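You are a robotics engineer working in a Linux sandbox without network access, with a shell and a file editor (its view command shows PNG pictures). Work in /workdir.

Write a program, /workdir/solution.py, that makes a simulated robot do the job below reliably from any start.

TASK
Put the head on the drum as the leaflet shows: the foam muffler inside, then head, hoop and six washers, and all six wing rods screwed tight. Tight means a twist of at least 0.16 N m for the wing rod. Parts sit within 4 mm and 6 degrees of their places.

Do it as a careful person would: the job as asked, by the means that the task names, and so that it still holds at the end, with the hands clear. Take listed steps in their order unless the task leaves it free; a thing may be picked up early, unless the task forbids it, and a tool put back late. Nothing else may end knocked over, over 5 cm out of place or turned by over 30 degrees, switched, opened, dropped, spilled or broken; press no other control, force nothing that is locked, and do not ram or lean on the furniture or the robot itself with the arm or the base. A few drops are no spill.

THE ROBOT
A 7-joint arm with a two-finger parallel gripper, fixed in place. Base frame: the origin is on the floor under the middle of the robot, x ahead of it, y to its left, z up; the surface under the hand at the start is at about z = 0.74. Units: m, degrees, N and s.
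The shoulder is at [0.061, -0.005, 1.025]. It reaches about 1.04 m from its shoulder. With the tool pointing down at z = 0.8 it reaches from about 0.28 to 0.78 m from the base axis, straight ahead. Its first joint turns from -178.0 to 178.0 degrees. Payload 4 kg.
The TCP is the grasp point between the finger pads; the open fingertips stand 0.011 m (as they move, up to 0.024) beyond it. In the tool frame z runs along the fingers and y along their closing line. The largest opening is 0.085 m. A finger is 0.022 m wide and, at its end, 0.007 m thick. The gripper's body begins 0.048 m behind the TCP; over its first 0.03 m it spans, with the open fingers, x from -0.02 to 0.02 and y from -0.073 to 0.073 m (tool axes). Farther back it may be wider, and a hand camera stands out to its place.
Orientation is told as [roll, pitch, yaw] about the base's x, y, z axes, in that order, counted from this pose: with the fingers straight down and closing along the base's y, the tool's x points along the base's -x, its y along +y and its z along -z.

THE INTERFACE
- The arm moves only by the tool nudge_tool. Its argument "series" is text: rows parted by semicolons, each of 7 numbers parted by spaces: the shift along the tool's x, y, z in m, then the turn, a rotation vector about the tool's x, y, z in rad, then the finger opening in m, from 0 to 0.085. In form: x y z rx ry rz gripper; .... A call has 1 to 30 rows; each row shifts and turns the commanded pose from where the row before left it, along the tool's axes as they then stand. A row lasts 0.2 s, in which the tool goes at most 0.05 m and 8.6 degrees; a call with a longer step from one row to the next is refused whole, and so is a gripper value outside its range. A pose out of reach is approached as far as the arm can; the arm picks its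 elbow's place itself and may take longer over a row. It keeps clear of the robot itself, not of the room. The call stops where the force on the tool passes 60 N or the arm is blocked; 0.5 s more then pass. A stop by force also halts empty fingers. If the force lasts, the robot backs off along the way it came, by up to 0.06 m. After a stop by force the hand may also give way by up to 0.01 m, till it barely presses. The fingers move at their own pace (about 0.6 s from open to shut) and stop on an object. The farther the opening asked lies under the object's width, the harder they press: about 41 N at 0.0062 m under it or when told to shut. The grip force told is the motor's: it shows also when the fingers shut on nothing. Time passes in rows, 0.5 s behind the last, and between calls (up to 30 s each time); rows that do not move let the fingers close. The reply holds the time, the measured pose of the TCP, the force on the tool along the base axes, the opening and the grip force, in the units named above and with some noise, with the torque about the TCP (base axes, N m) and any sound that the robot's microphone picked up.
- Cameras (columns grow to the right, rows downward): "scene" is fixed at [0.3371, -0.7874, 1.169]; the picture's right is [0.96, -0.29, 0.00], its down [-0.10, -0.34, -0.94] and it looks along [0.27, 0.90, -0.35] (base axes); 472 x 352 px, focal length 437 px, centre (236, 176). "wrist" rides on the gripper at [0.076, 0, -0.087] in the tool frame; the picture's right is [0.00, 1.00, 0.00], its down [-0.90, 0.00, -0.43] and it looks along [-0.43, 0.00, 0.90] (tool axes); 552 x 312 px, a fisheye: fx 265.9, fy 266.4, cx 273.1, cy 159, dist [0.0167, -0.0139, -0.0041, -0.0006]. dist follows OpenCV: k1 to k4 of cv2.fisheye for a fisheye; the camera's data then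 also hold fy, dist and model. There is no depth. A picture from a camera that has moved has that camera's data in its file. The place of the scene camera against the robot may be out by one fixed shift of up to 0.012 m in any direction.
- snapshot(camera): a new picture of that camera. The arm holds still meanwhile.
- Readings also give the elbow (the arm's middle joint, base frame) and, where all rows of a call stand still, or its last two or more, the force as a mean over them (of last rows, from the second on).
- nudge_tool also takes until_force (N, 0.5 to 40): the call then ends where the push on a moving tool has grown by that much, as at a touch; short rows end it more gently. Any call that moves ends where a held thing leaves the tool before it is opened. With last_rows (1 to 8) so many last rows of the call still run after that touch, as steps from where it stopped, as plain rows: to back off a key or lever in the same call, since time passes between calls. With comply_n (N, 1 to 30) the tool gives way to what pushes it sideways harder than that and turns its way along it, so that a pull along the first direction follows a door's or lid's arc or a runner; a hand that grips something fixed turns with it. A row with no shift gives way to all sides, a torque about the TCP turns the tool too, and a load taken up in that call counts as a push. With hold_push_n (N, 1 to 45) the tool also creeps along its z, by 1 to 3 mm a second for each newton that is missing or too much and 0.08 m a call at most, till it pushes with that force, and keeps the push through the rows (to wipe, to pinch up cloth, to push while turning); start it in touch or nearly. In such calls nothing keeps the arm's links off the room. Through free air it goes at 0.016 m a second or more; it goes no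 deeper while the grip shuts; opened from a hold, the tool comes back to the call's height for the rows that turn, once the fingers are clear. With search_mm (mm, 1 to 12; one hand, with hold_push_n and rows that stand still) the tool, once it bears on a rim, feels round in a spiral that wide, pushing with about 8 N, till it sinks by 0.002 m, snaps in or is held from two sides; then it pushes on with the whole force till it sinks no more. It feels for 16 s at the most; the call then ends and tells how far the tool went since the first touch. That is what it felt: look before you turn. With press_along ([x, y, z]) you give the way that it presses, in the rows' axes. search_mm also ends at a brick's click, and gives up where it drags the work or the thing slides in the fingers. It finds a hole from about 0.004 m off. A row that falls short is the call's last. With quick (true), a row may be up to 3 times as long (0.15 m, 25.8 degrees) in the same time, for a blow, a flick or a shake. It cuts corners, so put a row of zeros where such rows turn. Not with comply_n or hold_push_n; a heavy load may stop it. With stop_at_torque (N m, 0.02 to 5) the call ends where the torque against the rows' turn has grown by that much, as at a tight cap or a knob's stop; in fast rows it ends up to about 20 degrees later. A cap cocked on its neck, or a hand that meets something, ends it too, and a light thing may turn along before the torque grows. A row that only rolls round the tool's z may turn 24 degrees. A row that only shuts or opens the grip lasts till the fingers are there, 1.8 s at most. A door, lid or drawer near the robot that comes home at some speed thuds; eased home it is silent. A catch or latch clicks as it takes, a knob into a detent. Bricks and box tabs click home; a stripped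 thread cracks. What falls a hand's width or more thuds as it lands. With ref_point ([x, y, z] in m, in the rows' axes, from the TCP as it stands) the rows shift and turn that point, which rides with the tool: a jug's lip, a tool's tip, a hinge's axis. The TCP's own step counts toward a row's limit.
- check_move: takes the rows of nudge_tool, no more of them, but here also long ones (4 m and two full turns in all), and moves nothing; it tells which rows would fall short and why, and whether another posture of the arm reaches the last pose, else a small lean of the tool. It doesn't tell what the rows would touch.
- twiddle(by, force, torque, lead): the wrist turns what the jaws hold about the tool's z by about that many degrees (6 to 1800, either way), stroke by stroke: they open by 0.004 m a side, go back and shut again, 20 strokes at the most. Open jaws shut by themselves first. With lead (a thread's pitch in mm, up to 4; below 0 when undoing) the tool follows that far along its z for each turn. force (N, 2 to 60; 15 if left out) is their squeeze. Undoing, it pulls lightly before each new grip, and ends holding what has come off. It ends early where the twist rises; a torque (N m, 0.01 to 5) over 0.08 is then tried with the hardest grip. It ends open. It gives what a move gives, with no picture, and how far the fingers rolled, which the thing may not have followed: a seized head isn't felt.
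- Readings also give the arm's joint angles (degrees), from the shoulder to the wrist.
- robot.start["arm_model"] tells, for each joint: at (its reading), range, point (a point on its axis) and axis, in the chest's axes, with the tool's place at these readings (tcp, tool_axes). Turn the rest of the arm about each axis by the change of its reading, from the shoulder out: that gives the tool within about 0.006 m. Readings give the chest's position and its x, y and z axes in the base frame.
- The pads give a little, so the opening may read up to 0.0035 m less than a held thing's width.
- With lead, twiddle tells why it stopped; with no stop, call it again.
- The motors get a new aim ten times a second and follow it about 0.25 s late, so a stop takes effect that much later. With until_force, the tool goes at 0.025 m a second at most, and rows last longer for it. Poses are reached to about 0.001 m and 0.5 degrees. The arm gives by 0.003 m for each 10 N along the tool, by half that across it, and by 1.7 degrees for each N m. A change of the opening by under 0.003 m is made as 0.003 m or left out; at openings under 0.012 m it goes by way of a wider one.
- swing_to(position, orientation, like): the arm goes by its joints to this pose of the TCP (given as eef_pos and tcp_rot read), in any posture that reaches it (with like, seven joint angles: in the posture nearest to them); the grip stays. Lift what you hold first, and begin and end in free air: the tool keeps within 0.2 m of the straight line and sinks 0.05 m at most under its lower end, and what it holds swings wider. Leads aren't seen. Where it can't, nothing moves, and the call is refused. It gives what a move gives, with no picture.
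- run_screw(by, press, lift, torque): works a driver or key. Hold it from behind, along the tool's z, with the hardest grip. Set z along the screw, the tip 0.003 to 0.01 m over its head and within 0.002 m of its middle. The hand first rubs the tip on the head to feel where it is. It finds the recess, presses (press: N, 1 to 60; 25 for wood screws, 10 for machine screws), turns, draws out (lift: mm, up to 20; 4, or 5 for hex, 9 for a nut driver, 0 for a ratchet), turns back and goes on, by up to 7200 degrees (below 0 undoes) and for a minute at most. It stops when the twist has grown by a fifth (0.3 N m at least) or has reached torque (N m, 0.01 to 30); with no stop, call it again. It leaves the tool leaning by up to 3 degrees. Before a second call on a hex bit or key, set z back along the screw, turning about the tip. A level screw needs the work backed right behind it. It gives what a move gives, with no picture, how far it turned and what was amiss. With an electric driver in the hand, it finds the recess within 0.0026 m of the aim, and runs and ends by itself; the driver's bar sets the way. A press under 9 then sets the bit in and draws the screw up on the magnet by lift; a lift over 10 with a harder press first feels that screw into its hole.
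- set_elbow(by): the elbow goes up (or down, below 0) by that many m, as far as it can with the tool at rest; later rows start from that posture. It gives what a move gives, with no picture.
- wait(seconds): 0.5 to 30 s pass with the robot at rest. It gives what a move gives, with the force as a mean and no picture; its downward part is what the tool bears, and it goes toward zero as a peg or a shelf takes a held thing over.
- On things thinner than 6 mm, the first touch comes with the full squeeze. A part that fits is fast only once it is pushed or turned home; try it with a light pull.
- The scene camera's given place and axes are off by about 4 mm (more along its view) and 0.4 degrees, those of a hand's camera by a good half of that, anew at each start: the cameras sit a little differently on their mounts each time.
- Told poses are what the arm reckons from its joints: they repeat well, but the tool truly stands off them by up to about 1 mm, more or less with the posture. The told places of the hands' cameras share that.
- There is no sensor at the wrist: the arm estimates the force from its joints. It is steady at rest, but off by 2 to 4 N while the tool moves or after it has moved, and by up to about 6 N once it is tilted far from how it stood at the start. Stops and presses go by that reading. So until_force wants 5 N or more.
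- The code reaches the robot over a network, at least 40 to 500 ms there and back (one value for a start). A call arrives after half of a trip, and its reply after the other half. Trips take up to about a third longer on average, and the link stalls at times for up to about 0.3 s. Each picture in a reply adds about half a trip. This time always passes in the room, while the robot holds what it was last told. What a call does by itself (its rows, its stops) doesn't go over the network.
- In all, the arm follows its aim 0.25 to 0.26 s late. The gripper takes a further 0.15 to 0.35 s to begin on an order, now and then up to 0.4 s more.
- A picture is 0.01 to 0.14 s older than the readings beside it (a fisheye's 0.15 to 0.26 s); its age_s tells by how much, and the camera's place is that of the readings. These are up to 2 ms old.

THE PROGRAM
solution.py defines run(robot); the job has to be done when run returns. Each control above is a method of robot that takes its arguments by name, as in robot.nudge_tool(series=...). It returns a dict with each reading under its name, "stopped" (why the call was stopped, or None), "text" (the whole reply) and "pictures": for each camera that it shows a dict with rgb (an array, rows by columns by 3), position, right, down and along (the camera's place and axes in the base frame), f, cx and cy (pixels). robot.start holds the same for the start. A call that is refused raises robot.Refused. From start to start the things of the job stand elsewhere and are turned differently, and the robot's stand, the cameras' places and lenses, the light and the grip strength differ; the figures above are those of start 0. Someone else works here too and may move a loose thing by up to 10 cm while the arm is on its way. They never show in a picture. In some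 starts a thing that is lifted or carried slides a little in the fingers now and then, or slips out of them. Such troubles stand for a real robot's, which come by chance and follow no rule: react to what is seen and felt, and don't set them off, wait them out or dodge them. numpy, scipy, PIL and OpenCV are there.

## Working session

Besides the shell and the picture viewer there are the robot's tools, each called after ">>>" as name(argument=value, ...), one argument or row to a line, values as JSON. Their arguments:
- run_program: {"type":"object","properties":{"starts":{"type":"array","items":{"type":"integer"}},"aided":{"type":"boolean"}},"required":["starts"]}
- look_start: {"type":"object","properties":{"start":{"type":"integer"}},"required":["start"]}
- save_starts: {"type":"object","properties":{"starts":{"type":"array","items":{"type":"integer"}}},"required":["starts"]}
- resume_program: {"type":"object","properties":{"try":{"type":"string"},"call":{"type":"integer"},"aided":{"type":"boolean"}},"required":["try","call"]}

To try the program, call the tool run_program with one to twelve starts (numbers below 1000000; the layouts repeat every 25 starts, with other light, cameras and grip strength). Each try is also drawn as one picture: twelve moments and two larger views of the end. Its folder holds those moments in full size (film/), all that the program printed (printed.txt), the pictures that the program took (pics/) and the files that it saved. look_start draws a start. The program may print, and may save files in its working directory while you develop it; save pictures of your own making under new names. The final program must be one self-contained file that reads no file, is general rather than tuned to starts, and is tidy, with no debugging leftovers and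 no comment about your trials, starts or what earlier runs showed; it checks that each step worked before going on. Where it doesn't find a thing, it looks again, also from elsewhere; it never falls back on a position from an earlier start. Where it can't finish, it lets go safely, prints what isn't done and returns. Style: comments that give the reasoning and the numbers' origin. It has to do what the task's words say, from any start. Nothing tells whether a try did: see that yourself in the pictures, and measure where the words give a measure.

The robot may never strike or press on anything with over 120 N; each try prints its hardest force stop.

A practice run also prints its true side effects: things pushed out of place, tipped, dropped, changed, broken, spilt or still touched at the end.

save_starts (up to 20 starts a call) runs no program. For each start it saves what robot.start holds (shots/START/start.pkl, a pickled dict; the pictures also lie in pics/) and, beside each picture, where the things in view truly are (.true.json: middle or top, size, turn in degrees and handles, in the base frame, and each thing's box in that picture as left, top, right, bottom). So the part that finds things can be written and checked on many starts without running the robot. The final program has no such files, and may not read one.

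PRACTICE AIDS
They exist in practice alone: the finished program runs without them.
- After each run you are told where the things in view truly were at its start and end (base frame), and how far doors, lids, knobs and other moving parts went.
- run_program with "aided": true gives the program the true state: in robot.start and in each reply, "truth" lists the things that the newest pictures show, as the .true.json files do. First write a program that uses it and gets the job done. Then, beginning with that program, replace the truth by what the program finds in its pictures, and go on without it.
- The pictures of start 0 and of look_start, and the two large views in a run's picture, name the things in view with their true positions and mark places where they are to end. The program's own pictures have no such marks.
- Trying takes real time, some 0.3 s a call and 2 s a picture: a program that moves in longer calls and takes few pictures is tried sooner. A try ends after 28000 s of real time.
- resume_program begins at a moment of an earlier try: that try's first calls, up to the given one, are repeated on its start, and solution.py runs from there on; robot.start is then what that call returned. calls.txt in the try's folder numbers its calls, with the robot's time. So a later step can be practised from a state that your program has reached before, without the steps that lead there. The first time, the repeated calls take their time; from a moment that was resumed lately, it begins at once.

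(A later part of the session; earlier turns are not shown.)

```bash
cd /workdir && cat src/h_things.py src/j_bench.py
```

```text
# ---------------------------------------------------------------------------- finding the other things

def six(radius=0.121):
    """The places of the lugs or the ears about the drum's axis."""
    return np.array([radius * heading(60 * k) for k in range(6)])


def marks(*rings):
    return np.vstack([np.column_stack([points, np.full(len(points), weight / len(points))])
                      for points, weight in rings])


def spots(inner, outer):
    """Marks for six round steel parts: paint at the inner radius and none at the outer, away from the drum."""
    on = np.vstack([ring(inner, centre=c, n=4) for c in six()])
    off = np.vstack([ring(outer, centre=c, n=6) for c in six()])
    return marks((on, 1), (off[np.hypot(off[:, 0], off[:, 1]) > 0.12], -1))


# The frames of the shell, the hoop and the head are at the lugs' tops, the ears' tops and the film.
LUG_TOP, EAR_TOP, FILM_TOP, SHELL_FLOOR = 0.812, 0.828, 0.830, 0.766        # with all parts in place
EAR_ON_BOARD, FILM_ON_PEDESTAL = 0.768, 0.800
WALL = (0.09, 0.116)        # between these radii the lugs and ears merge into their walls
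SHELL = Shape([ring(r, centre=c) for c in six() for r in (0.008, 0.0045)], solid=False, hidden=WALL)
HOOP = Shape([ring(r, centre=c) for c in six() for r in (0.012, 0.0047)], solid=False, hidden=WALL)
EAR = Shape(HOOP.parts[:2], solid=False, hidden=WALL)
LUG = Shape(SHELL.parts[:2], solid=False, hidden=WALL)
HEAD = Shape([ring(0.032, n=48), barrel(0.107, -0.013, -0.004, 96)], solid=False)       # its dot and its ring
DRUM = Shape(HOOP.parts[::2] + [ring(0.032, FILM_TOP - EAR_TOP, n=48)], solid=False, hidden=WALL)
HOLE = Shape([ring(0.0028)], "dark")
WASHER = Shape([barrel(0.008, -0.0045, 0.0045)], "red")      # its body; a stem goes 3 mm further down
WASHER_TOP = Shape(WASHER.parts + [ring(0.008, 0.0045), ring(0.0046, 0.0045)], solid=False)
WING = Shape(Rod.SHAPE.parts[:1], "dusky")
MUFFLER = Shape([barrel(0.0275, -0.0305, 0.0305, 48)], "foam")
STANDING_MUFFLER = Shape(MUFFLER.parts + [ring(0.0275, 0.0305, n=48)], "foam", solid=False)
PATTERNS = {SHELL: ("steel", spots(0.0055, 0.012), range(0, 60, 2)),
            HOOP: ("steel", spots(0.0085, 0.016), range(0, 60, 2)),
            DRUM: ("steel", spots(0.01, 0.02), range(0, 60, 2)),
            HEAD: ("dark", marks((ring(0.027), 1), (ring(0.012), 0.5), (ring(0.038), -1.5)), [0])}
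FLAT = [0.003, 0.003, 0, 0, 0, 2]       # play for a thing that lies level at a known height
FREE = [0.005, 0.005, 0.008, 6, 6, 2]


def find_round(views, shape, guess):
    """The pose of the shell, the hoop or the head, or None: it is sought near the guess, then as far off as
    someone may have moved it, then at any height. It counts as level at the guess's height, which is more
    exact, unless a free pose fits the pictures clearly better."""
    paint, pattern, yaws = PATTERNS[shape]
    for reach, lifts in ((0.012, [0]), (0.12, [0]), (0.09, np.arange(0.752, 0.86, 0.012) - guess[2])):
        p, R = seek(views, paint, pattern, guess, reach, yaws, lifts)
        level = fit(views, shape, at(p, guess[2]), R, FLAT, (4, 3, 2, 2))
        free = fit(views, shape, p, R, FREE, (14, 10, 7, 5, 3, 2, 2))
        if max(level[2], free[2]) < 0.68:       # it may be cocked, with one side resting on what it should be round
            free = max([free] + [fit(views, shape, free[0] + UP * 0.005, turn(axis, 5) @ free[1], FREE, (10, 7, 5, 3, 2, 2))
                                 for axis in ring(1, n=6)], key=lambda option: option[2])
        LOG('   round %.2f %.2f' % (level[2], free[2]), free[0].round(4), 'tilt %.1f' % angle(free[1][:, 2], UP))
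        p, R, share = level if level[2] > free[2] - 0.13 else free
        if share > 0.58:
            return p, R
    return None


def red_spots(view):
    """The pixels at the middles of red blobs, with their areas."""
    red = ndimage.binary_fill_holes((view.red > 0.12) & (view.warm > 0.25) & (view.free > 0))
    _, _, stats, centres = cv2.connectedComponentsWithStats(red.astype(np.uint8))
    return zip(centres[1:], stats[1:, cv2.CC_STAT_AREA])


def level_washers(view, z):
    """The washers that stand level with their middles at this height, wholly in the picture."""
    found = []
    for pixel, area in red_spots(view):
        p = view.on_level(pixel, z)
        radius = 0.008 * view.focal[0] / np.linalg.norm(p - view.origin)
        if 0.7 < area / (np.pi * radius ** 2) < 1.9:
            p, _, share = fit([view], WASHER, p, np.eye(3), FLAT, (3, 2, 2))
            if share > 0.6 and view.sample(view.free, view.project(p + ring(0.01))).min() > 0.5:
                found.append(p)
    return found


def washer_near(view, place):
    """The washer about this place in a picture from above, if there is one, and whether it stands level."""
    red = [view.on_level(pixel, place[2]) for pixel, area in red_spots(view) if area > 60]
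    p = min(red, key=lambda p: np.linalg.norm(p - place), default=None)
    if p is None or np.linalg.norm(p - place) > 0.02:
        return None, False
    _, R, share = fit([view], WASHER_TOP, p, np.eye(3), [0.002, 0.002, 0, 20, 20, 0], (3, 3, 2, 2, 2))
    LOG('      washer tilt %.1f share %.2f' % (angle(R[:, 2], UP), share))
    return fit([view], WASHER, p, np.eye(3), FLAT, (3, 2, 2))[0], angle(R[:, 2], UP) < 8 and share > 0.72


class Washer:
    """A washer that lies about. Its frame sits in the middle of its body, with z toward the stem."""
    SHAPE = Shape(WASHER.parts + [barrel(0.0038, 0.0045, 0.0075)], "red")
    BALLS = balls_of(np.vstack([barrel(0.007, -0.0035, 0.0035, 12), ring(0.0028, 0.0065, n=6)]), 0.001)
    hole = None

    def __init__(self, p, R):
        self.p, self.R, self.axis = p, R, R[:, 2]


def find_washers(views, points, solids, holes):
    """The washers among these points. One that stands has the same outline either way up; it is upside down
    if there is no room for the stem under it."""
    gap = gaps(points[:, None], 0, solids)
    points = points[(gap > 0.002) & (gap < 0.013)]
    images = [cv2.GaussianBlur(np.float32(view.red > 0.25), (0, 0), 5) for view in views]
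    resting = [-UP, *ring(0.56, -0.83, n=6), *ring(1, n=12)]       # on its stem, on stem and rim, on its side
    for spot in peaks(points, votes(views, images, points), 0.25, 0.014)[:25]:
        near = sorted([view for view in views if view.shows(spot, view.project(spot))],
                      key=lambda view: np.linalg.norm(view.origin - spot))[:3]
        p, R, share = max((fit(near, Washer.SHAPE, spot, frame(axis, [0.6, 0.7, 0.1]), [0.003] * 3 + [15] * 3,
                               (8, 5, 3, 2, 2)) for axis in resting), key=lambda option: option[2])
        gap = clearance(p, R, Washer.BALLS, solids)
        LOG('      stray', p, R[:, 2].round(2), 'share %.2f gap %.4f' % (share, gap), len(near))
        if R[2, 2] < -0.95 and gap < -0.0015 and np.linalg.norm((holes - p)[:, :2], axis=1).min() > 0.003:
            R = R @ DOWN
        if len(near) > 1 and share > 0.55 and abs(gap) < 0.0045:
            yield Washer(p, R)


def wing_near(view, place):
    """The upright rod whose wing is about this place in a picture from above, or None."""
    def points(lengths, widths):
        return np.array([(sx * x, sy * y, -Rod.TOP) for x in lengths for y in widths for sx in (-1, 1) for sy in (-1, 1)])

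    def paint(p, R, points):
        return view.sample(view.dusky, view.project(p - points @ R.T))

    def merit(p, R, share):     # the ends are a small part of the outline, but tell where the rod's axis is
        return share + 0.5 * np.mean(paint(p, R, points([0.0145], [0.001])) - paint(p, R, points([0.018], [0.001])))

    on, off = points(np.linspace(0.002, 0.014, 4), [0.0015]), points(np.linspace(0.002, 0.014, 4), [0.0065])
    options = []
    for first in range(0, 180, 45):     # in the shade the chrome is dusky too, so each way round gets its fit
        p, R = seek([view], "dusky", marks((on, 1), (off, -1)), place, 0.009, range(first, first + 45, 5), [0])
        options += [fit([view], WING, p + R[:, 0] * along, frame(-UP, R[:, 1]), [0.002, 0.002, 0, 0, 0, 6], (4, 3, 2, 2))
                    for along in (-0.005, -0.0025, 0, 0.0025, 0.005)]
    p, R, share = max(options, key=lambda option: merit(*option))
    LOG('      wing share %.2f merit %.2f inside %.2f' % (share, merit(p, R, share), np.percentile(paint(p, R, on), 15)))
    return Rod(p, R) if merit(p, R, share) > 0.8 and np.percentile(paint(p, R, on), 15) > 0.25 else None


def calibrate(views, board):
    """The camera's seat error and the board's place that best explain where the row of washers shows in
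    pictures taken with the hand turned different ways. None if too few washers show."""
    z, seen = Board.STRIP_TOP + 0.0045, []
    for view in views:
        for p in level_washers(view, z):
            k = np.argmin([np.linalg.norm(p - seat) for seat in board.washer_seats])
            if np.linalg.norm(p - board.washer_seats[k]) < 0.022:
                seen.append((view, k, view.project(p)))
    if len(seen) < 8:
        return None
    # How far the camera may sit off (as stated), and the board as its outline gave it.
    play = np.array([0.002, 0.002, 0.003, 0.004, 0.004, 0.004, 0.1, 0.1, 10])

    def misses(x):
        for view in views:
            view.seat(x[:6] * play[:6])
        seats = board.moved(*(x[6:] * play[6:])).washer_seats
        return np.concatenate([(view.project(at(seats[k], z)) - pixel) / 0.3 for view, k, pixel in seen] + [x])

    x = least_squares(misses, np.zeros(9), loss="soft_l1").x
    LOG('cal', len(seen), np.abs(misses(x)[:-9]).mean() * .3, x * play)
    return x[:6] * play[:6], board.moved(*(x[6:] * play[6:]))


def aligned(views, board):
    """The board turned about its washers and shifted so that the rack's holes are where they show."""
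    pairs = [(seat, seat, 0.1) for seat in board.washer_seats]
    pairs += [(hole, seen_hole(view, hole), 1) for view in views for hole in board.rack_holes]
    pairs = [pair for pair in pairs if pair[1] is not None]

    def misses(x):
        other = board.moved(*x)
        return np.concatenate([(other.place(*board.local(old)) - new)[:2] * weight / 0.0005
                               for old, new, weight in pairs])

    LOG('aligned', len(pairs) - 6)
    return board.moved(*least_squares(misses, np.zeros(3), loss="cauchy", x_scale=[1e-3, 1e-3, 0.1]).x)


def find_muffler(views, board, corner, far_corner):
    """The muffler's pose, standing or lying in this part of the board's frame, or None."""
    points = board.grid(corner, far_corner, 0.008, [0.768, 0.784, 0.797, 0.83])
    scores = votes(views, [cv2.GaussianBlur(view.foam, (0, 0), 14) for view in views], points)
    for spot in peaks(points, scores, 0.3, 0.04)[:3]:
        near = sorted(views, key=lambda view: np.linalg.norm(view.origin - spot))[:3]
        options = [fit(near, MUFFLER, spot, R, [0.01] * 3 + [12] * 3, (14, 9, 5, 3, 2, 2))
                   for R in [np.eye(3)] + [frame(heading(yaw), UP) for yaw in range(0, 180, 30)]]
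        p, R, share = max(options, key=lambda option: option[2])
        LOG('   muffler', np.round([o[2] for o in options], 2), p.round(4), round(angle(R[:, 2], UP)))
        if share > 0.36:        # in its black ring, half of its outline hardly shows
            if abs(R[2, 2]) > 0.85:
                upright = frame(R[:, 2] * np.sign(R[2, 2]), R[:, 1])
                p, R, share = fit(near, STANDING_MUFFLER, p, upright, [0.003] * 3 + [5] * 3, (3, 2, 2, 2))
            return p, R
    return None


def find_cloths(views, board):
    """The cloths beyond either end of the board, as heaps."""
    heaps = []
    for near, far in ((0.42, 0.7), (-0.7, -0.42)):
        points = board.grid((-0.36, near), (0.2, far), 0.012, np.arange(0.746, 0.81, 0.012))
        points = points[votes(views, [view.cloth for view in views], points) > 0.55]
        if len(points):
            heaps.append(Heap(points, 0.008))
    return heaps


# ---------------------------------------------------------------------------- looking about

class Bench:
    """What is known of the things on the table, and the ways to look at them."""

    def __init__(self, robot):
        self.robot, self.arm = robot, Arm(robot)
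        self.mount = np.zeros(6)
        self.gain = colour_gain(robot.start["pictures"]["wrist"]["rgb"])
        self.board = self.shell = self.head = self.hoop = self.muffler = None
        self.rods, self.cloths = [], []
        self.washers, self.screwed = {}, {}     # on the drum, by the number of the lug

    def parts(self):
        """The drum's parts as solids, but for the rods."""
        solids = []
        if self.shell is not None:
            p, R = self.shell
            solids += [post(p, Board.TOP, 0.829, 0.1015, 0.0945),
                       post(p, Board.TOP, SHELL_FLOOR + 0.003, 0.1)]
            solids += [Box(p + R @ (lug * 0.94) - UP * 0.02, R @ turn(UP, 60 * k), [0.016, 0.008, 0.02])
                       for k, lug in enumerate(six())]
        if self.head is not None:
            p, R = self.head
            solids += [Cylinder(p - 0.013 * R[:, 2], p, 0.107)]
        if self.hoop is not None:
            p, R = self.hoop
            solids += [Cylinder(p - 0.014 * R[:, 2], p + 0.016 * R[:, 2], 0.106, 0.103)]
            solids += [Cylinder(p + R @ (ear - 0.003 * UP), p + R @ ear, 0.012) for ear in six()]
        if self.muffler is not None:
            p, R = self.muffler
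            solids += [Cylinder(p - 0.0305 * R[:, 2], p + 0.0305 * R[:, 2], 0.0275)]
        return solids + [post(p, EAR_TOP, EAR_TOP + 0.009, 0.008) for p in self.washers.values()]

    def chrome(self):
        """What looks like a loose rod but is none, as convex parts: the hoop, the lugs and the standing rods."""
        (p, R), (centre, axes) = self.hoop, self.shell
        wall = [np.vstack([barrel(r, -0.015, 0.017, 36)[[k, (k + 1) % 36, k + 36, (k + 1) % 36 + 36]]
                           for r in (0.101, 0.11)]) for k in range(36)]
        return ([p + part @ R.T for part in wall + [ear + ring(0.014, n=8) for ear in six()]]
                + [centre + (lug + barrel(0.009, -0.04, 0, 8)) @ axes.T for lug in six()]
                + [part for rod in self.standing() for part in rod.parts()])

    def racked(self):
        return sorted([rod for rod in self.rods if rod.hole is not None], key=lambda rod: rod.hole)

    def standing(self):
        return self.racked() + list(self.screwed.values())

    def fixed(self):
        """All that the hand must not touch."""
        rods = [solid for rod in self.standing() for solid in rod.solids]
        return self.board.solids + self.board.surroundings + self.parts() + rods

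    def loose(self):
        """What takes no harm from a light touch."""
        return self.cloths + [solid for rod in self.rods if rod.hole is None for solid in rod.solids]

    def solids(self):
        return self.fixed() + self.loose() if self.board else []

    @contextmanager
    def without(self, rod):
< truncated lines 280-291 >
...lf.hoop[1].T

    def free_places(self, room):
        """Places on the table before the board with that much room about them, each with a cost."""
        places = self.board.grid((-0.27, -0.3), (-0.22, 0.4), 0.04, [TABLE])
        gap = np.min([solid.distance(places + UP * 0.02) for solid in self.solids()], 0)
        return [(300 * max(0.1 - g, 0), p) for g, p in zip(gap, places) if g > room and 0.4 < np.hypot(*p[:2]) < 0.62]

    def go(self, p, R):
        self.arm.travel(p, R, self.solids())

    def picture(self, screened=False):
        """A picture from where the hand is. `screened` takes the shell and the head to hide what is behind."""
        arm = self.arm
        arm.rest()          # the picture is up to 0.26 s older than the readings
        screens = list(self.board.solids) if self.board else []
        if screened:
            screens += [post(self.shell[0], Board.TOP, 0.829, 0.1015),
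                        Cylinder(self.head[0] - 0.013 * self.head[1][:, 2], self.head[0], 0.107)]
        reply = self.robot.snapshot(camera="wrist")
        KEEP(self, reply)
        return View(reply["pictures"]["wrist"], self.mount, self.gain, (arm.p, arm.R, arm.opening), screens)

    def vantage(self, eye, target, yaws):
        """A pose of the tool that has its camera at the eye and the target clear of the fingers in the
        picture, or None. The camera is best on the far side of the tool, for the last joint's sake."""
        arm, solids, hand = self.arm, self.solids(), hand_shape(0.085)
        options = [tool(bearing(eye) + 180 + yaw, -lean) for yaw in yaws for lean in (12, 2, 24, -10, 36, -22, 48)]
        if len(yaws) > 1 and abs(arm.q[6]) < 70 and arm.aim_R[2, 2] < -0.85:
            options.insert(0, arm.aim_R)
        found = []
        for R in options:
            x, y, z = R.T @ unit(target - eye)
            p = eye - R @ CAMERA
            if 5 < np.degrees(np.arctan2(-x, z)) < 29 and abs(y) < 0.45 and clearance(p, R, hand, solids) > 0.016:
                found += [(arm.kin.awkward(q), len(found), p, R) for q in arm.postures(p, R)[:1]]
                if found and (found[-1][0] < 20 or len(found) == 4):
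                    break
        return min(found)[2:] if found else None

    def looks(self, target, offsets, most=9, screened=False, yaws=(0, 25, -25, 50, -50, 80, -80, 115, -115)):
        """Pictures of the target from these offsets in the board's axes, or from higher up or nearer to the
        robot if need be; but no two from nearly the same place."""
        views = []
        for offset in offsets:
            eye = target + self.board.axes @ offset
            eyes = [eye + UP * up - unit(at(eye, 0)) * back for up, back in
                    ((0, 0), (0.02, 0), (0, 0.03), (0.04, 0), (0.02, 0.06), (0.07, 0.03), (0.04, 0.12), (0.1, 0.2))]
            poses = (self.vantage(eye, target, yaws) for eye in eyes
                     if all(angle(eye - target, view.origin - target) > 14 for view in views))
            pose = next(filter(None, poses), None)
            if pose is not None:
                self.arm.grip = 0.085
                self.go(*pose)
                views.append(self.picture(screened))
            if len(views) == most:
                break
        if not views:
            raise Mishap("there is no place to look from")
        return views

    def look_down(self, target, yaws=None):
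        """A picture of a small thing with the tool upright and the camera all but straight over it. Thus an
        error in its height hardly shifts it, and the camera's own error is the same wherever it is used."""
        options = []
        for yaw in yaws or bearing(target) + np.arange(90, 271, 30):
            R = tool(yaw)
            p = target + UP * 0.175 + R @ ([0.015, 0, 0] - CAMERA)
            postures = self.arm.postures(p, R)
            if postures and clearance(p, R, hand_shape(round(self.arm.grip, 3)), self.solids()) > 0.008:
                options.append((self.arm.strain(postures[0]) + 0.2 * abs(postures[0][6]), yaw, p, R))
        if not options:
            return self.looks(target, [(0, 0, 0.18)])[0]
        self.go(*min(options, key=lambda option: option[0])[2:])
        return self.picture()

    def look_at_lug(self, k, height, other_way=False):
        """A picture from over lug k, always with the tool turned the same way, unless the other is asked for."""
        lug = at(self.lugs()[k], height)
        outward = bearing(lug - self.shell[0])
        yaws = sorted((outward, outward + 180), key=lambda yaw: abs(wrap(yaw - bearing(lug) - 180)))
        return self.look_down(lug, [yaws[other_way]])

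    @staticmethod
    def sight(view, shape, pose, k):
        """Where lug or ear k of a part at about this pose shows, and the share of its outline that does."""
        axes = pose[1] @ turn(UP, 60 * k)
        p, _, share = fit([view], shape, pose[0], axes, [0.003, 0.003, 0, 0, 0, 0], (6, 4, 2, 2))
        return p + 0.121 * axes[:, 0], share

    def measure_lugs(self):
        """Betters the shell's pose by close looks at two opposite lugs, while the hoop doesn't yet hide them."""
        (near, clear), (far, sharp) = [self.sight(self.look_at_lug(k, LUG_TOP), LUG, self.shell, k) for k in (3, 0)]
        LUGLOG(self, near, far, clear, sharp)
        if min(clear, sharp) > 0.5 and abs(np.linalg.norm(far - near) - 0.242) < 0.003:
            self.shell = (near + far) / 2, turn(UP, bearing(far - near))

    def find_the_board(self):
        """The board from the first picture or, failing that, from pictures all round."""
        views = [self.picture()]
        board, share = find_board(views)
        for azimuth in (0, 45, -45, 85, -85):
            if share > 0.28:
                break
            self.go(0.5 * heading(azimuth) + UP * 1.08, tool(azimuth + 180, -15))
            views.append(self.picture())
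            board, share = find_board(views)
        if share <= 0.28:
            raise Failed("the work board is not in sight")
        self.set_board(board)

    def set_board(self, board):
        """Until they are looked at, the big parts are taken to be where the board has room for them."""
        self.board = board
        self.shell = board.place(0.035, 0, LUG_TOP), board.axes
        self.hoop = board.place(0.025, -0.295, EAR_ON_BOARD), board.axes
        self.head = board.place(0.022, 0.295, FILM_ON_PEDESTAL), board.axes

    def calibrate(self):
        views = []
        for shift in (0.0, 0.03, -0.03):
            row = self.board.place(Board.ROW, -0.29 + shift, Board.STRIP_TOP)
            for yaw, offset in ((-85, (0, -0.03, 0.2)), (0, (0, 0, 0.18)), (85, (0, 0.03, 0.2))):
                views += self.looks(row, [offset], yaws=[yaw])
            result = calibrate(views, self.board)
            if result is not None:
                self.mount = result[0]
                self.set_board(result[1])
                return
        raise Failed("the washers are not in sight")

    def tour(self, wide):
        """Pictures of the table before the board and of the board about the rack or, with `wide`, of all."""
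        front = (-0.52, -0.38, -0.23, -0.08, 0.07, 0.21, 0.34, 0.47) if wide else (-0.22, -0.09, 0.05, 0.2, 0.33, 0.46)
        stops = [(-0.25, b) for b in front] + [(-0.085, b) for b in reversed(front) if wide or b > -0.1]
        stops += [(0.08, b) for b in front if wide]
        views = []
        for a, b in stops:
            with suppress(Mishap):      # the far corners may be out of reach
                views += self.looks(self.board.place(a + 0.02, b, 0.76), [(-0.02, 0, 0.25)], screened=True)
        return views

    def rods_in(self, views, corner, far_corner, least):
        """The loose rods that the pictures show in this part of the board's frame, the top of the drum included."""
        evidence, headed = [rod_evidence(view) for view in views], bool(self.head[0][2] > LUG_TOP)
        for view, image in zip(views, evidence):
            erase(view, image, [at(self.shell[0], 0) + barrel(0.103, TABLE, FILM_TOP)])     # its gloss and its shadow
            if headed:
                image += film_evidence(view, self.head[0])
            erase(view, image, self.chrome())
        floors = self.board.solids + [post(self.head[0], Board.TOP, FILM_TOP, 0.08)] * headed
        others = self.parts() + self.cloths + [solid for rod in self.racked() for solid in rod.solids]
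        return find_rods(views, evidence, self.board, corner, far_corner, floors, others, least)

    def check_hole(self, k, yaws=None):
        """Looks down on hole k of the rack, and notes and gives the rod in it, if any."""
        place = self.board.rack_holes[k] + UP * Rod.COLLAR
        rod = racked_rod(self.look_down(place, yaws), self.board, k)
        self.rods = [other for other in self.rods if other.hole != k] + [rod] * (rod is not None)
        SHOW(self, 'hole %d' % k, [rod] * (rod is not None))
        return rod

    def expect_rod(self, p):
        """Notes a place where a rod is to be looked for."""
        self.rods.append(Rod(p, frame([1, 0, 0], UP)))

    def first_look(self):
        self.find_the_board()
        self.calibrate()
        self.muffler = find_muffler(self.survey(), self.board, (-0.36, -0.4), (0.0, 0.4))

    def survey(self, wide=False):
        """Looks for the cloths and the rods; gives the pictures."""
        views = self.tour(wide)
        self.cloths = find_cloths(views, self.board)
        self.board = aligned(views, self.board)
        filled = [k for k, hole in enumerate(self.board.rack_holes) if all(seen_hole(v, hole) is None for v in views)]
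        self.rods = [rod for rod in map(self.check_hole, filled) if rod is not None]
        corners = ((-0.38, -0.62), (0.165, 0.6)) if wide else ((-0.35, -0.25), (0.03, 0.55))
        self.rods += self.rods_in(views, *corners, 250)
        SHOW(self, 'survey')
        return views

    def study(self, p, least):
        """Looks closely at the rods about a place, from the side that the rack doesn't hide, and gives the
        one nearest to it, if any has that score."""
        a, b, _ = self.board.local(p)
        side = 1 if a > Board.ROW else -1
        offsets = [(u * side, v, 0.155) for u, v in ((0.012, -0.055), (0.055, 0), (0.012, 0.055), (0, 0), (-0.05, 0))]
        views = self.looks(p, offsets, 3, screened=True)
        found = self.rods_in(views, (a - 0.075, b - 0.075), (a + 0.075, b + 0.075), least)
        self.rods = found + [rod for rod in self.rods if rod.hole is not None or np.linalg.norm(rod.p - p) > 0.035
                             and all(np.linalg.norm(rod.p - new.p) > 0.018 for new in found)]
        SHOW(self, 'study', found)
        return min([rod for rod in found if np.linalg.norm(rod.p - p) < 0.05],
                   key=lambda rod: np.linalg.norm(rod.p - p), default=None)

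    def over(self, p):
        return self.looks(p, [(-0.02, -0.06, 0.25), (-0.02, 0.06, 0.25), (-0.1, 0, 0.25)], 2)

    def locate(self, shape, guess):
        """Looks for the shell, the head or the hoop about the guess, then all over the board. Its pose is
        told so that the lugs keep their numbers, and the ears get those of their lugs."""
        places = [guess] + [self.board.place(a, b, guess[2]) for a in (0.02, -0.17) for b in (0.3, 0.15, 0, -0.15, -0.3)]
        for place in sorted(places, key=lambda place: np.linalg.norm(place - guess)):
            views = self.over(place)
            pose = find_round(views, shape, place)
            if pose is not None and np.linalg.norm((pose[0] - place)[:2]) > 0.03:
                views = self.over(pose[0])
                pose = find_round(views, shape, pose[0])
            if pose is not None:
                ROUND(self, shape, pose, views)
                sixths = round(wrap(bearing(self.shell[1][:, 0]) - bearing(pose[1][:, 0])) / 60)
                return pose[0], pose[1] @ turn(UP, 60 * sixths)
        raise Failed("a part of the drum is not in sight")

    def locate_shell(self):
        self.shell = self.locate(SHELL, self.shell[0])

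    def locate_drum(self):
        """Looks for the hoop on the drum anew. All that is in it has moved with it, and so has the shell if
        the move is more than the hoop's play."""
        old, was = self.hoop
        p, R = self.hoop = self.locate(DRUM, old)
        spin = turn(UP, bearing(R[:, 0]) - bearing(was[:, 0]))

        def moved(point):
            return at(p, old[2]) + spin @ (point - old)

        self.washers = {k: moved(washer) for k, washer in self.washers.items()}
        self.screwed = {k: Rod(moved(rod.p), spin @ rod.R) for k, rod in self.screwed.items()}
        if len(self.screwed) > 1 or np.linalg.norm((self.ears() - self.lugs())[:, :2], axis=1).max() > 0.008:
            self.shell = at(p, LUG_TOP), spin @ self.shell[1]
            self.head = at(p, FILM_TOP), np.eye(3)

    def locate_washer(self, guess, known):
        """Looks closely for a washer about the guess, or else all over the table first; but for none of
        those at the known places."""
        for _ in range(4):
            if guess is None:
                views, corners = self.tour(wide=True), ((-0.38, -0.62), (0.165, 0.6))
            else:
                views = self.looks(guess, [(0, -0.08, 0.15), (-0.08, 0, 0.15), (0, 0.08, 0.15), (0.08, 0, 0.15)], 3, True)
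                corners = self.board.local(guess)[:2] + [[-0.12], [0.12]]
            points = self.board.grid(*corners, 0.005, np.arange(TABLE + 0.004, 0.86, 0.004))
            washers = find_washers(views, points, self.board.solids + self.parts(),
                                   np.vstack([self.board.washer_seats, self.ears()]))
            washer = min([washer for washer in washers if all(np.linalg.norm(washer.p - p) > 0.008 for p in known)],
                         key=lambda washer: 0 if guess is None else np.linalg.norm(washer.p - guess), default=None)
            if washer is not None and guess is not None and np.linalg.norm(washer.p - guess) < 0.03:
                STRAY(self, washer)
                return washer
            guess = washer and washer.p
        raise Failed("a washer is missing")

    def locate_muffler(self, guess):
        """Looks closely for the muffler about the guess, or else all over the table first."""
        for _ in range(4):
            if guess is None:
                pose = find_muffler(self.tour(wide=True), self.board, (-0.38, -0.6), (0.2, 0.6))
            else:
                a, b, _ = self.board.local(guess)
                views = self.looks(guess, [(0, -0.07, 0.2), (-0.07, 0, 0.2), (0, 0.07, 0.2)])
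                pose = find_muffler(views, self.board, (a - 0.15, b - 0.2), (a + 0.15, b + 0.2))
                if pose is not None and np.linalg.norm(pose[0] - guess) < 0.04:
                    self.muffler = pose
                    MUFF(self, pose)
                    return
            guess = pose and pose[0]
        raise Failed("the muffler is not in sight")
```

```bash
cd /workdir && cat src/k_hand.py src/m_parts.py src/o_run.py
```

```text
# ---------------------------------------------------------------------------- taking and putting down

class Hand:
    """Takes things, lets go of them, and gets clear after a mishap."""

    def __init__(self, bench):
        self.bench, self.arm = bench, bench.arm
        self.hold = self.lost_at = None

    def grip(self, hold):
        """Comes in along the hold's way and shuts the fingers; a mishap if they don't find the thing."""
        arm, bench = self.arm, self.bench
        arm.grip = hold.opening
        bench.go(hold.p + hold.way * 0.05, hold.R)
        arm.move(hold.p + hold.way * 0.012, step=0.015, until_force=12)
        if not arm.stopped:
            arm.refine()
            # Heights are known to a millimetre or two, so a hold that reaches to the floor feels for it.
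            floor = clearance(hold.p, hold.R, hand_shape(hold.width)[TIP_CORNERS], bench.board.solids)
            feel = floor < 0.002 and hold.way[2] > 0.5
            last = [(hold.p + UP * 0.003, hold.R), (hold.p - UP * (floor + 0.004), hold.R)] if feel else [(hold.p, hold.R)]
            arm.follow(last, step=0.002 if feel else 0.004, until_force=6 if feel else 9)
            ST(arm, 'down floor %.4f off %s' % (floor, (arm.p - hold.p).round(4)))
            if feel and arm.stopped:
                arm.shift(UP * (floor + tip_reach(hold.width) - tip_reach(hold.opening)))
        if np.linalg.norm(arm.p - hold.p) < 0.007:
            arm.set_grip(hold.squeeze)
            ST(arm, 'shut')
            if self.has(hold):
                self.hold, arm.load = hold, hold.load()
                return
        self.let_go(hold.opening, hold.way)
        raise Mishap("the fingers missed a thing")

    def has(self, hold):
        arm = self.arm
        if hold.squeeze > 0.02:     # foam yields to the opening asked, and shows only by its force
            return arm.reply["grasp_force"] > 1.5
        return arm.opening > 0.0015 and abs(arm.opening - hold.width) < hold.slack

    def take(self, hold, lift=0.07):
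        """Grips a thing and lifts it."""
        arm = self.arm
        self.grip(hold)
        out = hold.p + (hold.way if hold.way[2] > 0.5 else UP) * 0.05
        arm.follow([(out, hold.R), (out + UP * (lift - 0.05), hold.R)], step=0.012)
        ST(arm, 'lifted')
        arm.report_trouble()
        self.check()

    def check(self):
        if not self.has(self.hold):
            raise Mishap("a thing slipped from the fingers")

    def open(self, opening):
        self.arm.set_grip(opening)
        self.hold, self.arm.load = None, np.zeros((0, 4))

    def let_go(self, opening, way=UP):
        self.open(opening)
        self.arm.shift(way * 0.05, step=0.012)

    def lay_down(self, pose, opening=None):
        """Brings the held thing down to a pose, or as far as it goes, and lets go."""
        p, R = self.hold.tool_pose(*pose)
        self.bench.go(p + UP * 0.03, R)
        self.check()
        self.arm.move(p, step=0.005, until_force=6)
        self.let_go(opening or self.hold.opening)

    def feel_in(self, p, R, offsets, over, within):
        """Lowers the held thing toward a hole, from so far over the tool's place p and at each of the offsets
        in turn, till it gets within so much of that place. True if it does."""
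        arm = self.arm
        for offset in offsets:
            if arm.aim_p[2] < p[2] + over - 0.001:
                arm.move(at(arm.aim_p, p[2] + over))
            arm.move(p + offset + UP * over, R, step=0.004)
            arm.report_trouble()
            arm.refine()
            arm.move(p + offset, step=0.0015, until_force=6)
            ST(arm, 'probe %s short %.4f' % ((offset * 1000).round(1), arm.p[2] - p[2]))
            self.check()
            if arm.p[2] < p[2] + within:
                return True
        return False

    def get_clear(self):
        """Puts back what is still in the fingers, and lifts the hand."""
        arm, hold = self.arm, self.hold
        arm.rest()
        arm.rebase()
        if hold is not None and self.has(hold):
            try:
                self.bench.go(hold.p + UP * 0.06, hold.R)
                arm.move(hold.p - UP * 0.002, step=0.005, until_force=6)
            except Failed:
                arm.move(at(arm.p, TABLE), step=0.005, until_force=6)
            self.let_go(hold.opening, hold.way)
        self.open(max(arm.opening + 0.006, 0.03))
        arm.move(arm.raised(arm.p, arm.R, arm.q, 0.93)[0], step=0.02)

    def whereabouts(self, guess):
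        """Where to look for the thing of the last try: at the guess, unless it was lost on the way."""
        return guess if self.lost_at is None else at(self.lost_at, 0.785)

    @contextmanager
    def mending(self):
        """Runs one try at a step, and gets clear if it ends in a mishap. If a thing was lost, it notes where."""
        self.lost_at = None
        try:
            yield
        except Mishap as mishap:
            LOG('MISHAP', mishap, 't', self.arm.reply['clock'])
            if self.hold is not None and not self.has(self.hold):
                self.lost_at = self.hold.thing_pose(self.arm.p, self.arm.R)[0]
                DROPPED(self.bench)
            self.get_clear()

    def persist(self, step):
        """Runs a step, and begins it anew after a mishap that it doesn't mend by itself."""
        for _ in range(3):
            with self.mending():
                return step()
        raise Failed("the arm is hindered again and again")


# ---------------------------------------------------------------------------- muffler, head and hoop

class BigParts:
    """Each step looks at its part, ends if that is in place, and else moves it and looks again."""

    def __init__(self, hand, racking):
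        self.hand, self.racking, self.bench, self.arm = hand, racking, hand.bench, hand.arm
        self.home = None        # where the drum stood before it was drawn nearer

    def off_centre(self, p):
        return at(p - self.bench.shell[0], 0)

    def muffler_in(self):
        bench = self.bench
        guess = bench.muffler and bench.muffler[0]
        for _ in range(10):
            with self.hand.mending():
                bench.locate_shell()
                bench.locate_muffler(guess)
                p, R = bench.muffler
                # The ring leaves it 2.5 mm all round; standing on the ring, it would lean by 6 degrees.
                if np.linalg.norm(self.off_centre(p)) < 0.0035 and angle(R[:, 2], UP) < 4 \
                        and p[2] < SHELL_FLOOR + 0.034:
                    return
                guess = p
                guess = self.move_muffler(p, R)
            guess = self.hand.whereabouts(guess)
        raise Failed("the muffler is not in its ring")

    def move_muffler(self, p, R):
        """Stands the muffler in its ring or, if no hold allows that, puts it on the table; tells where."""
        bench, arm = self.bench, self.arm
        bench.muffler = None
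        solids = bench.solids()
        if angle(R[:, 2], UP) < 5:
            R = np.eye(3)
        holds = ranked(muffler_holds(p, R), solids, arm, 0.002)
        # Each place is 2 or 3 mm too low, so that the muffler surely touches.
        upright = [frame(end * UP, heading(yaw)) for end in (1, -1) for yaw in range(0, 360, 15)]
        level = turn_onto(R[:, 2], at(R[:, 2], 0) + 1e-6) @ R
        places = bench.free_places(0.07)
        in_ring = [(0, at(bench.shell[0], SHELL_FLOOR + 0.0275), axes) for axes in upright]
        standing = [(cost, at(place, TABLE + 0.028), axes) for cost, place in places for axes in upright[::2]]
        lying = [(cost, at(place, TABLE + 0.026), turn(UP, bearing(place) + yaw - bearing(level[:, 2])) @ level)
                 for cost, place in places for yaw in (60, 120, 240, 300)]
        for poses in (in_ring, standing, lying):
            for hold in holds[:48]:
                k = best_placing(hold, poses, solids, arm, 0.004)
                if k is not None:
                    LOG('PLAN muffler', 'ring' if poses is in_ring else 'stand' if poses is standing else 'lay', 'lean %.0f' % angle(hold.R[:, 2], -UP), hold.width)
                    self.hand.take(hold)
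                    self.hand.lay_down(poses[k][1:])
                    return poses[k][1]
        raise Failed("the muffler can't be got at")

    def head_on(self):
        bench, guess = self.bench, self.bench.head[0]
        for _ in range(8):
            with self.hand.mending():
                p, R = bench.head = bench.locate(HEAD, guess)
                guess = p
                if np.linalg.norm(self.off_centre(p)) < 0.15:
                    bench.locate_shell()
                off = np.linalg.norm(self.off_centre(p))
                if off < 0.003 and p[2] < FILM_TOP + 0.003 and angle(R[:, 2], UP) < 2:
                    return
                if off < 0.05:
                    self.shove_head(p)
                elif self.move_head(p, R):
                    guess = at(bench.shell[0], FILM_TOP)
                else:
                    self.racking.run(force=True)      # rods may lie where the hand has to go
            guess = self.hand.whereabouts(guess)
        raise Failed("the head is not on the shell")

    def move_head(self, p, R):
        """Hooks the far side of the head's ring over the shell's rim, with the finger under its near side
        between two lugs, and draws that finger out. False if the head can't be got at."""
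        bench, arm, hand = self.bench, self.arm, self.hand
        head, bench.head = bench.head, None
        solids = bench.solids()
        for hold in ranked(head_holds(p, R), solids, arm, -0.001)[:10]:
            poses = []
            for gap, aside in product(range(30, 360, 60), (-13, 0, 13)):
                ahead = bench.shell[1] @ heading(gap + aside)
                swing = angle(ahead, at(hold.R[:, 2], 0))       # a wide one would make the wrist turn the head over
                if swing < 50:
                    poses.append((0.3 * swing + 0.5 * abs(aside), at(bench.shell[0], FILM_TOP + 0.013) + 0.003 * ahead,
                                  turn(np.cross(UP, ahead), 7) @ frame(UP, np.cross(UP, ahead))))
            k = best_placing(hold, poses, solids, arm, -0.006)
            if k is not None:
                break
        else:
            bench.head = head
            return False
        LOG('PLAN head az %.0f dip %.0f to %.0f' % (bearing(hold.R[:, 2]) - bench.board.yaw, 90 - angle(hold.R[:, 2], -UP), bearing(poses[k][2][:, 0]) - bench.board.yaw))
        hand.take(hold, lift=0.13)
        p, R = hold.tool_pose(*poses[k][1:])
        arm.move(arm.aim_p, turn_onto(hold.R[:, 2], at(hold.R[:, 2], 0)) @ hold.R, twist=4)
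        bench.go(p + UP * 0.03, R)
        hand.check()
        back = -unit(at(R[:, 2], 0))
        arm.follow([(p, R), (p + 0.003 * back, R)], step=0.004)
        ST(arm, 'head down')
        arm.set_grip(0.026)
        arm.shift(-R[:, 2] * 0.03, step=0.004)
        hand.let_go(0.026, unit(UP + 0.4 * back))
        return True

    def shove_head(self, p):
        """Pushes a head that lies on the rim toward the middle, with both fingertips, till it drops on."""
        bench, arm = self.bench, self.arm
        inward = -unit(self.off_centre(p))
        arm.grip = 0.04
        for lean in (0, 15, 30):
            for side in (0, 180):
                R = turn(np.cross(p, UP), lean) @ tool(bearing(inward) + side)
                tip = at(bench.shell[0], 0.8215 + 0.011 * np.sin(np.radians(lean))) - 0.115 * inward
                end = tip - R[:, 2] * tip_reach(arm.grip)
                start = end - inward * (np.linalg.norm(self.off_centre(p)) + 0.012)
                if arm.reaches(start + UP * 0.04, R):
                    bench.go(start + UP * 0.04, R)
                    arm.move(start, step=0.005, until_force=6)
                    arm.move(end, step=0.002, until_force=5)
                    ST(arm, 'shoved')
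                    arm.follow([(arm.aim_p - 0.004 * inward, R), (arm.aim_p - 0.004 * inward + UP * 0.05, R)], step=0.01)
                    return
        raise Failed("the head's edge is out of reach")

    def hoop_on(self):
        bench, guess = self.bench, self.bench.hoop[0]
        for _ in range(8):
            with self.hand.mending():
                p, R = bench.hoop = bench.locate(HOOP, guess)
                guess = p
                miss = np.linalg.norm((bench.ears() - bench.lugs())[:, :2], axis=1).max()
                LOG('hoop miss %.1f' % (miss * 1000))
                # The first two rods will draw its ears the last few millimetres over the lugs.
                if miss < 0.007 and abs(p[2] - EAR_TOP) < 0.003 and angle(R[:, 2], UP) < 1.2:
                    return
                self.move_hoop(p, R)
                guess = at(bench.shell[0], EAR_TOP)
            guess = self.hand.whereabouts(guess)
        raise Failed("the hoop is not on the head")

    def move_hoop(self, p, R):
        """Hooks the hoop's far side over the head's ring, draws it back and lowers the near side. A hoop that
        is on the head too far for a deep grip is not lifted, but slid round and pressed down."""
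        bench, arm, hand = self.bench, self.arm, self.hand
        bench.hoop = None
        solids, (centre, axes) = bench.solids(), bench.shell
        on_head = np.linalg.norm(self.off_centre(p)) < 0.1
        for hold in ranked(hoop_holds(p, R, FILM_TOP if on_head else TABLE), solids, arm, -0.001):
            lifted, poses = hold.width > 0.005, []
            for k in range(1 if on_head else 6):
                level = axes @ turn(UP, 60 * k)
                ahead = unit(at(centre - hold.tool_pose(centre, level)[0], 0))
                # With its droop of a degree, the near side's skirt is just over the ring, the far side's 8 mm down it.
                poses.append((0, at(centre, EAR_TOP + 0.01), turn(np.cross(UP, ahead), 1.3) @ level) if lifted else
                             (0, at(centre, EAR_TOP + 0.002), level))
            k = best_placing(hold, poses, solids, arm, -0.001)
            if k is not None:
                break
        else:
            raise Failed("the hoop can't be got at")
        p, R = hold.tool_pose(*poses[k][1:])
        ahead = unit(at(centre - p, 0))
        LOG('PLAN hoop', hold.width, on_head)
        if lifted:
            hand.take(hold, lift=0.05 if on_head else 0.12)
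            bench.go(p + 0.003 * ahead + UP * 0.04, R)
            hand.check()
            TRUE_HELD(bench, hold, 'hoop')
            arm.move(p + 0.003 * ahead + UP * 0.02, step=0.012)
            arm.refine()
            arm.follow([(p + 0.003 * ahead, R), (p - 0.0025 * ahead, R)], step=0.003)
        else:
            hand.grip(hold)
            arm.move(p, R, step=0.002, twist=1.5)
        arm.shift(-UP * 0.018, step=0.002, until_force=5)
        ST(arm, 'hoop down')
        arm.move(at(p, arm.p[2] + 0.0005), step=0.002)
        hand.let_go(0.02)

    def draw_drum(self):
        """Draws the drum toward the shoulder by a lug, till the tool can stand upright over every lug."""
        bench, arm = self.bench, self.arm
        for _ in range(6):
            with self.hand.mending():
                bench.locate_shell()
                centre = bench.shell[0]
                self.home = centre if self.home is None else self.home
                bench.head = at(centre, FILM_TOP), np.eye(3)
                inward = unit(at(arm.kin.points[1] - centre, 0))
                far = max(bench.lugs(), key=lambda lug: -lug @ inward)
                need = next(d for d in np.arange(0, 0.3, 0.005)
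                            if arm.reaches(at(far + d * inward, 0.925), tool(bearing(far) + 180)))
                LOG('draw need', need)
                if need == 0:
                    return
                outward = unit(max(bench.lugs(), key=lambda lug: lug @ inward) - centre)
                R = tool(bearing(-outward), 10, 180)
                p = at(centre + 0.123 * outward, 0.792) - R[:, 2] * tip_reach(0.016)
                self.hand.grip(Hold(p, R, 0.016, 0.036, -R[:, 2], p, R, np.zeros((0, 4))))
                self.hand.hold = None       # it is not to be lifted, whatever happens
                # The drum takes about 8 N to slide, lags 4 mm behind the tool, and turns a little.
                arm.shift(inward * (need + 0.015), step=0.01)
                ST(arm, 'drawn')
                arm.shift(-inward * 0.003)
                self.hand.let_go(0.03, -R[:, 2])
                bench.shell = centre + inward * need, bench.shell[1]
                bench.head = at(bench.shell[0], FILM_TOP), np.eye(3)
        raise Failed("the far lugs are out of reach")

    def drum_back(self):
        bench = self.bench
        for _ in range(4):
            bench.locate_drum()
            if np.linalg.norm(self.off_centre(self.home)) < 0.015:
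                return
            self.push_drum_to(self.home)
        raise Failed("the drum is not back in its place")

    def push_drum_to(self, place):
        """Pushes the drum from inside the hoop's far wall, so that it trails straight behind the fingers."""
        bench, arm = self.bench, self.arm
        ahead = unit(self.off_centre(place))
        arm.set_grip(0)
        for lean, side in product((10, 15, 20, 25, 30), (90, -90)):
            R = tool(bearing(ahead), lean, side)
            # The shut fingertips are 14 mm thick, and go 3 mm over the film.
            tip = UP * (FILM_TOP + 0.003 + 0.007 * np.sin(np.radians(lean))) - R[:, 2] * tip_reach(0)
            start, end = at(bench.shell[0], 0) + 0.085 * ahead + tip, at(place, 0) + 0.099 * ahead + tip
            if arm.reaches(end + UP * 0.05, R) and arm.reaches(end, R):
                bench.go(start + UP * 0.04, R)
                arm.move(start, step=0.005, until_force=6)
                arm.move(end, step=0.008)
                ST(arm, 'pushed')
                arm.follow([(end - 0.012 * ahead, R), (end - 0.012 * ahead + UP * 0.07, R)], step=0.012)
                return


# ---------------------------------------------------------------------------- the job

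def run(robot):
    bench = Bench(robot)
    hand = Hand(bench)
    racking, washers = Racking(hand), Washers(hand)
    parts, screwing = BigParts(hand, racking), Screwing(hand, racking, washers)
    crosswise = (3, 0, 2, 5, 1, 4)      # opposite rods in turn draw the hoop down evenly
    steps = [("finding the parts", bench.first_look),
             ("the muffler", parts.muffler_in),
             ("the head", parts.head_on),
             ("standing the rods in their rack", racking.rack_all),
             ("drawing the drum within reach", parts.draw_drum),
             ("measuring the lugs", bench.measure_lugs),
             ("the hoop", parts.hoop_on),
             *[(f"washer {k + 1}", partial(washers.seat, k)) for k in range(6)],
             *[(f"starting rod {k + 1}", partial(screwing.start, k)) for k in crosswise],
             *[(f"tightening rod {k + 1}", partial(screwing.tighten, k)) for k in crosswise],
             ("pushing the drum back", parts.drum_back)]
    try:
        while steps:
            STEP(bench, steps[0][0])
            hand.persist(steps[0][1])
            steps.pop(0)
        print("The head is on the drum, and all six rods are tight.")
        STEP(bench, 'DONE')
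    except Exception as trouble:        # whatever the cause, nothing is to be left hanging in the fingers
        TRACE(bench)
        print(f"Stopped because {trouble}. Not done: {', '.join(name for name, _ in steps)}.")
        with suppress(Failed, robot.Refused):
            hand.get_clear()
```

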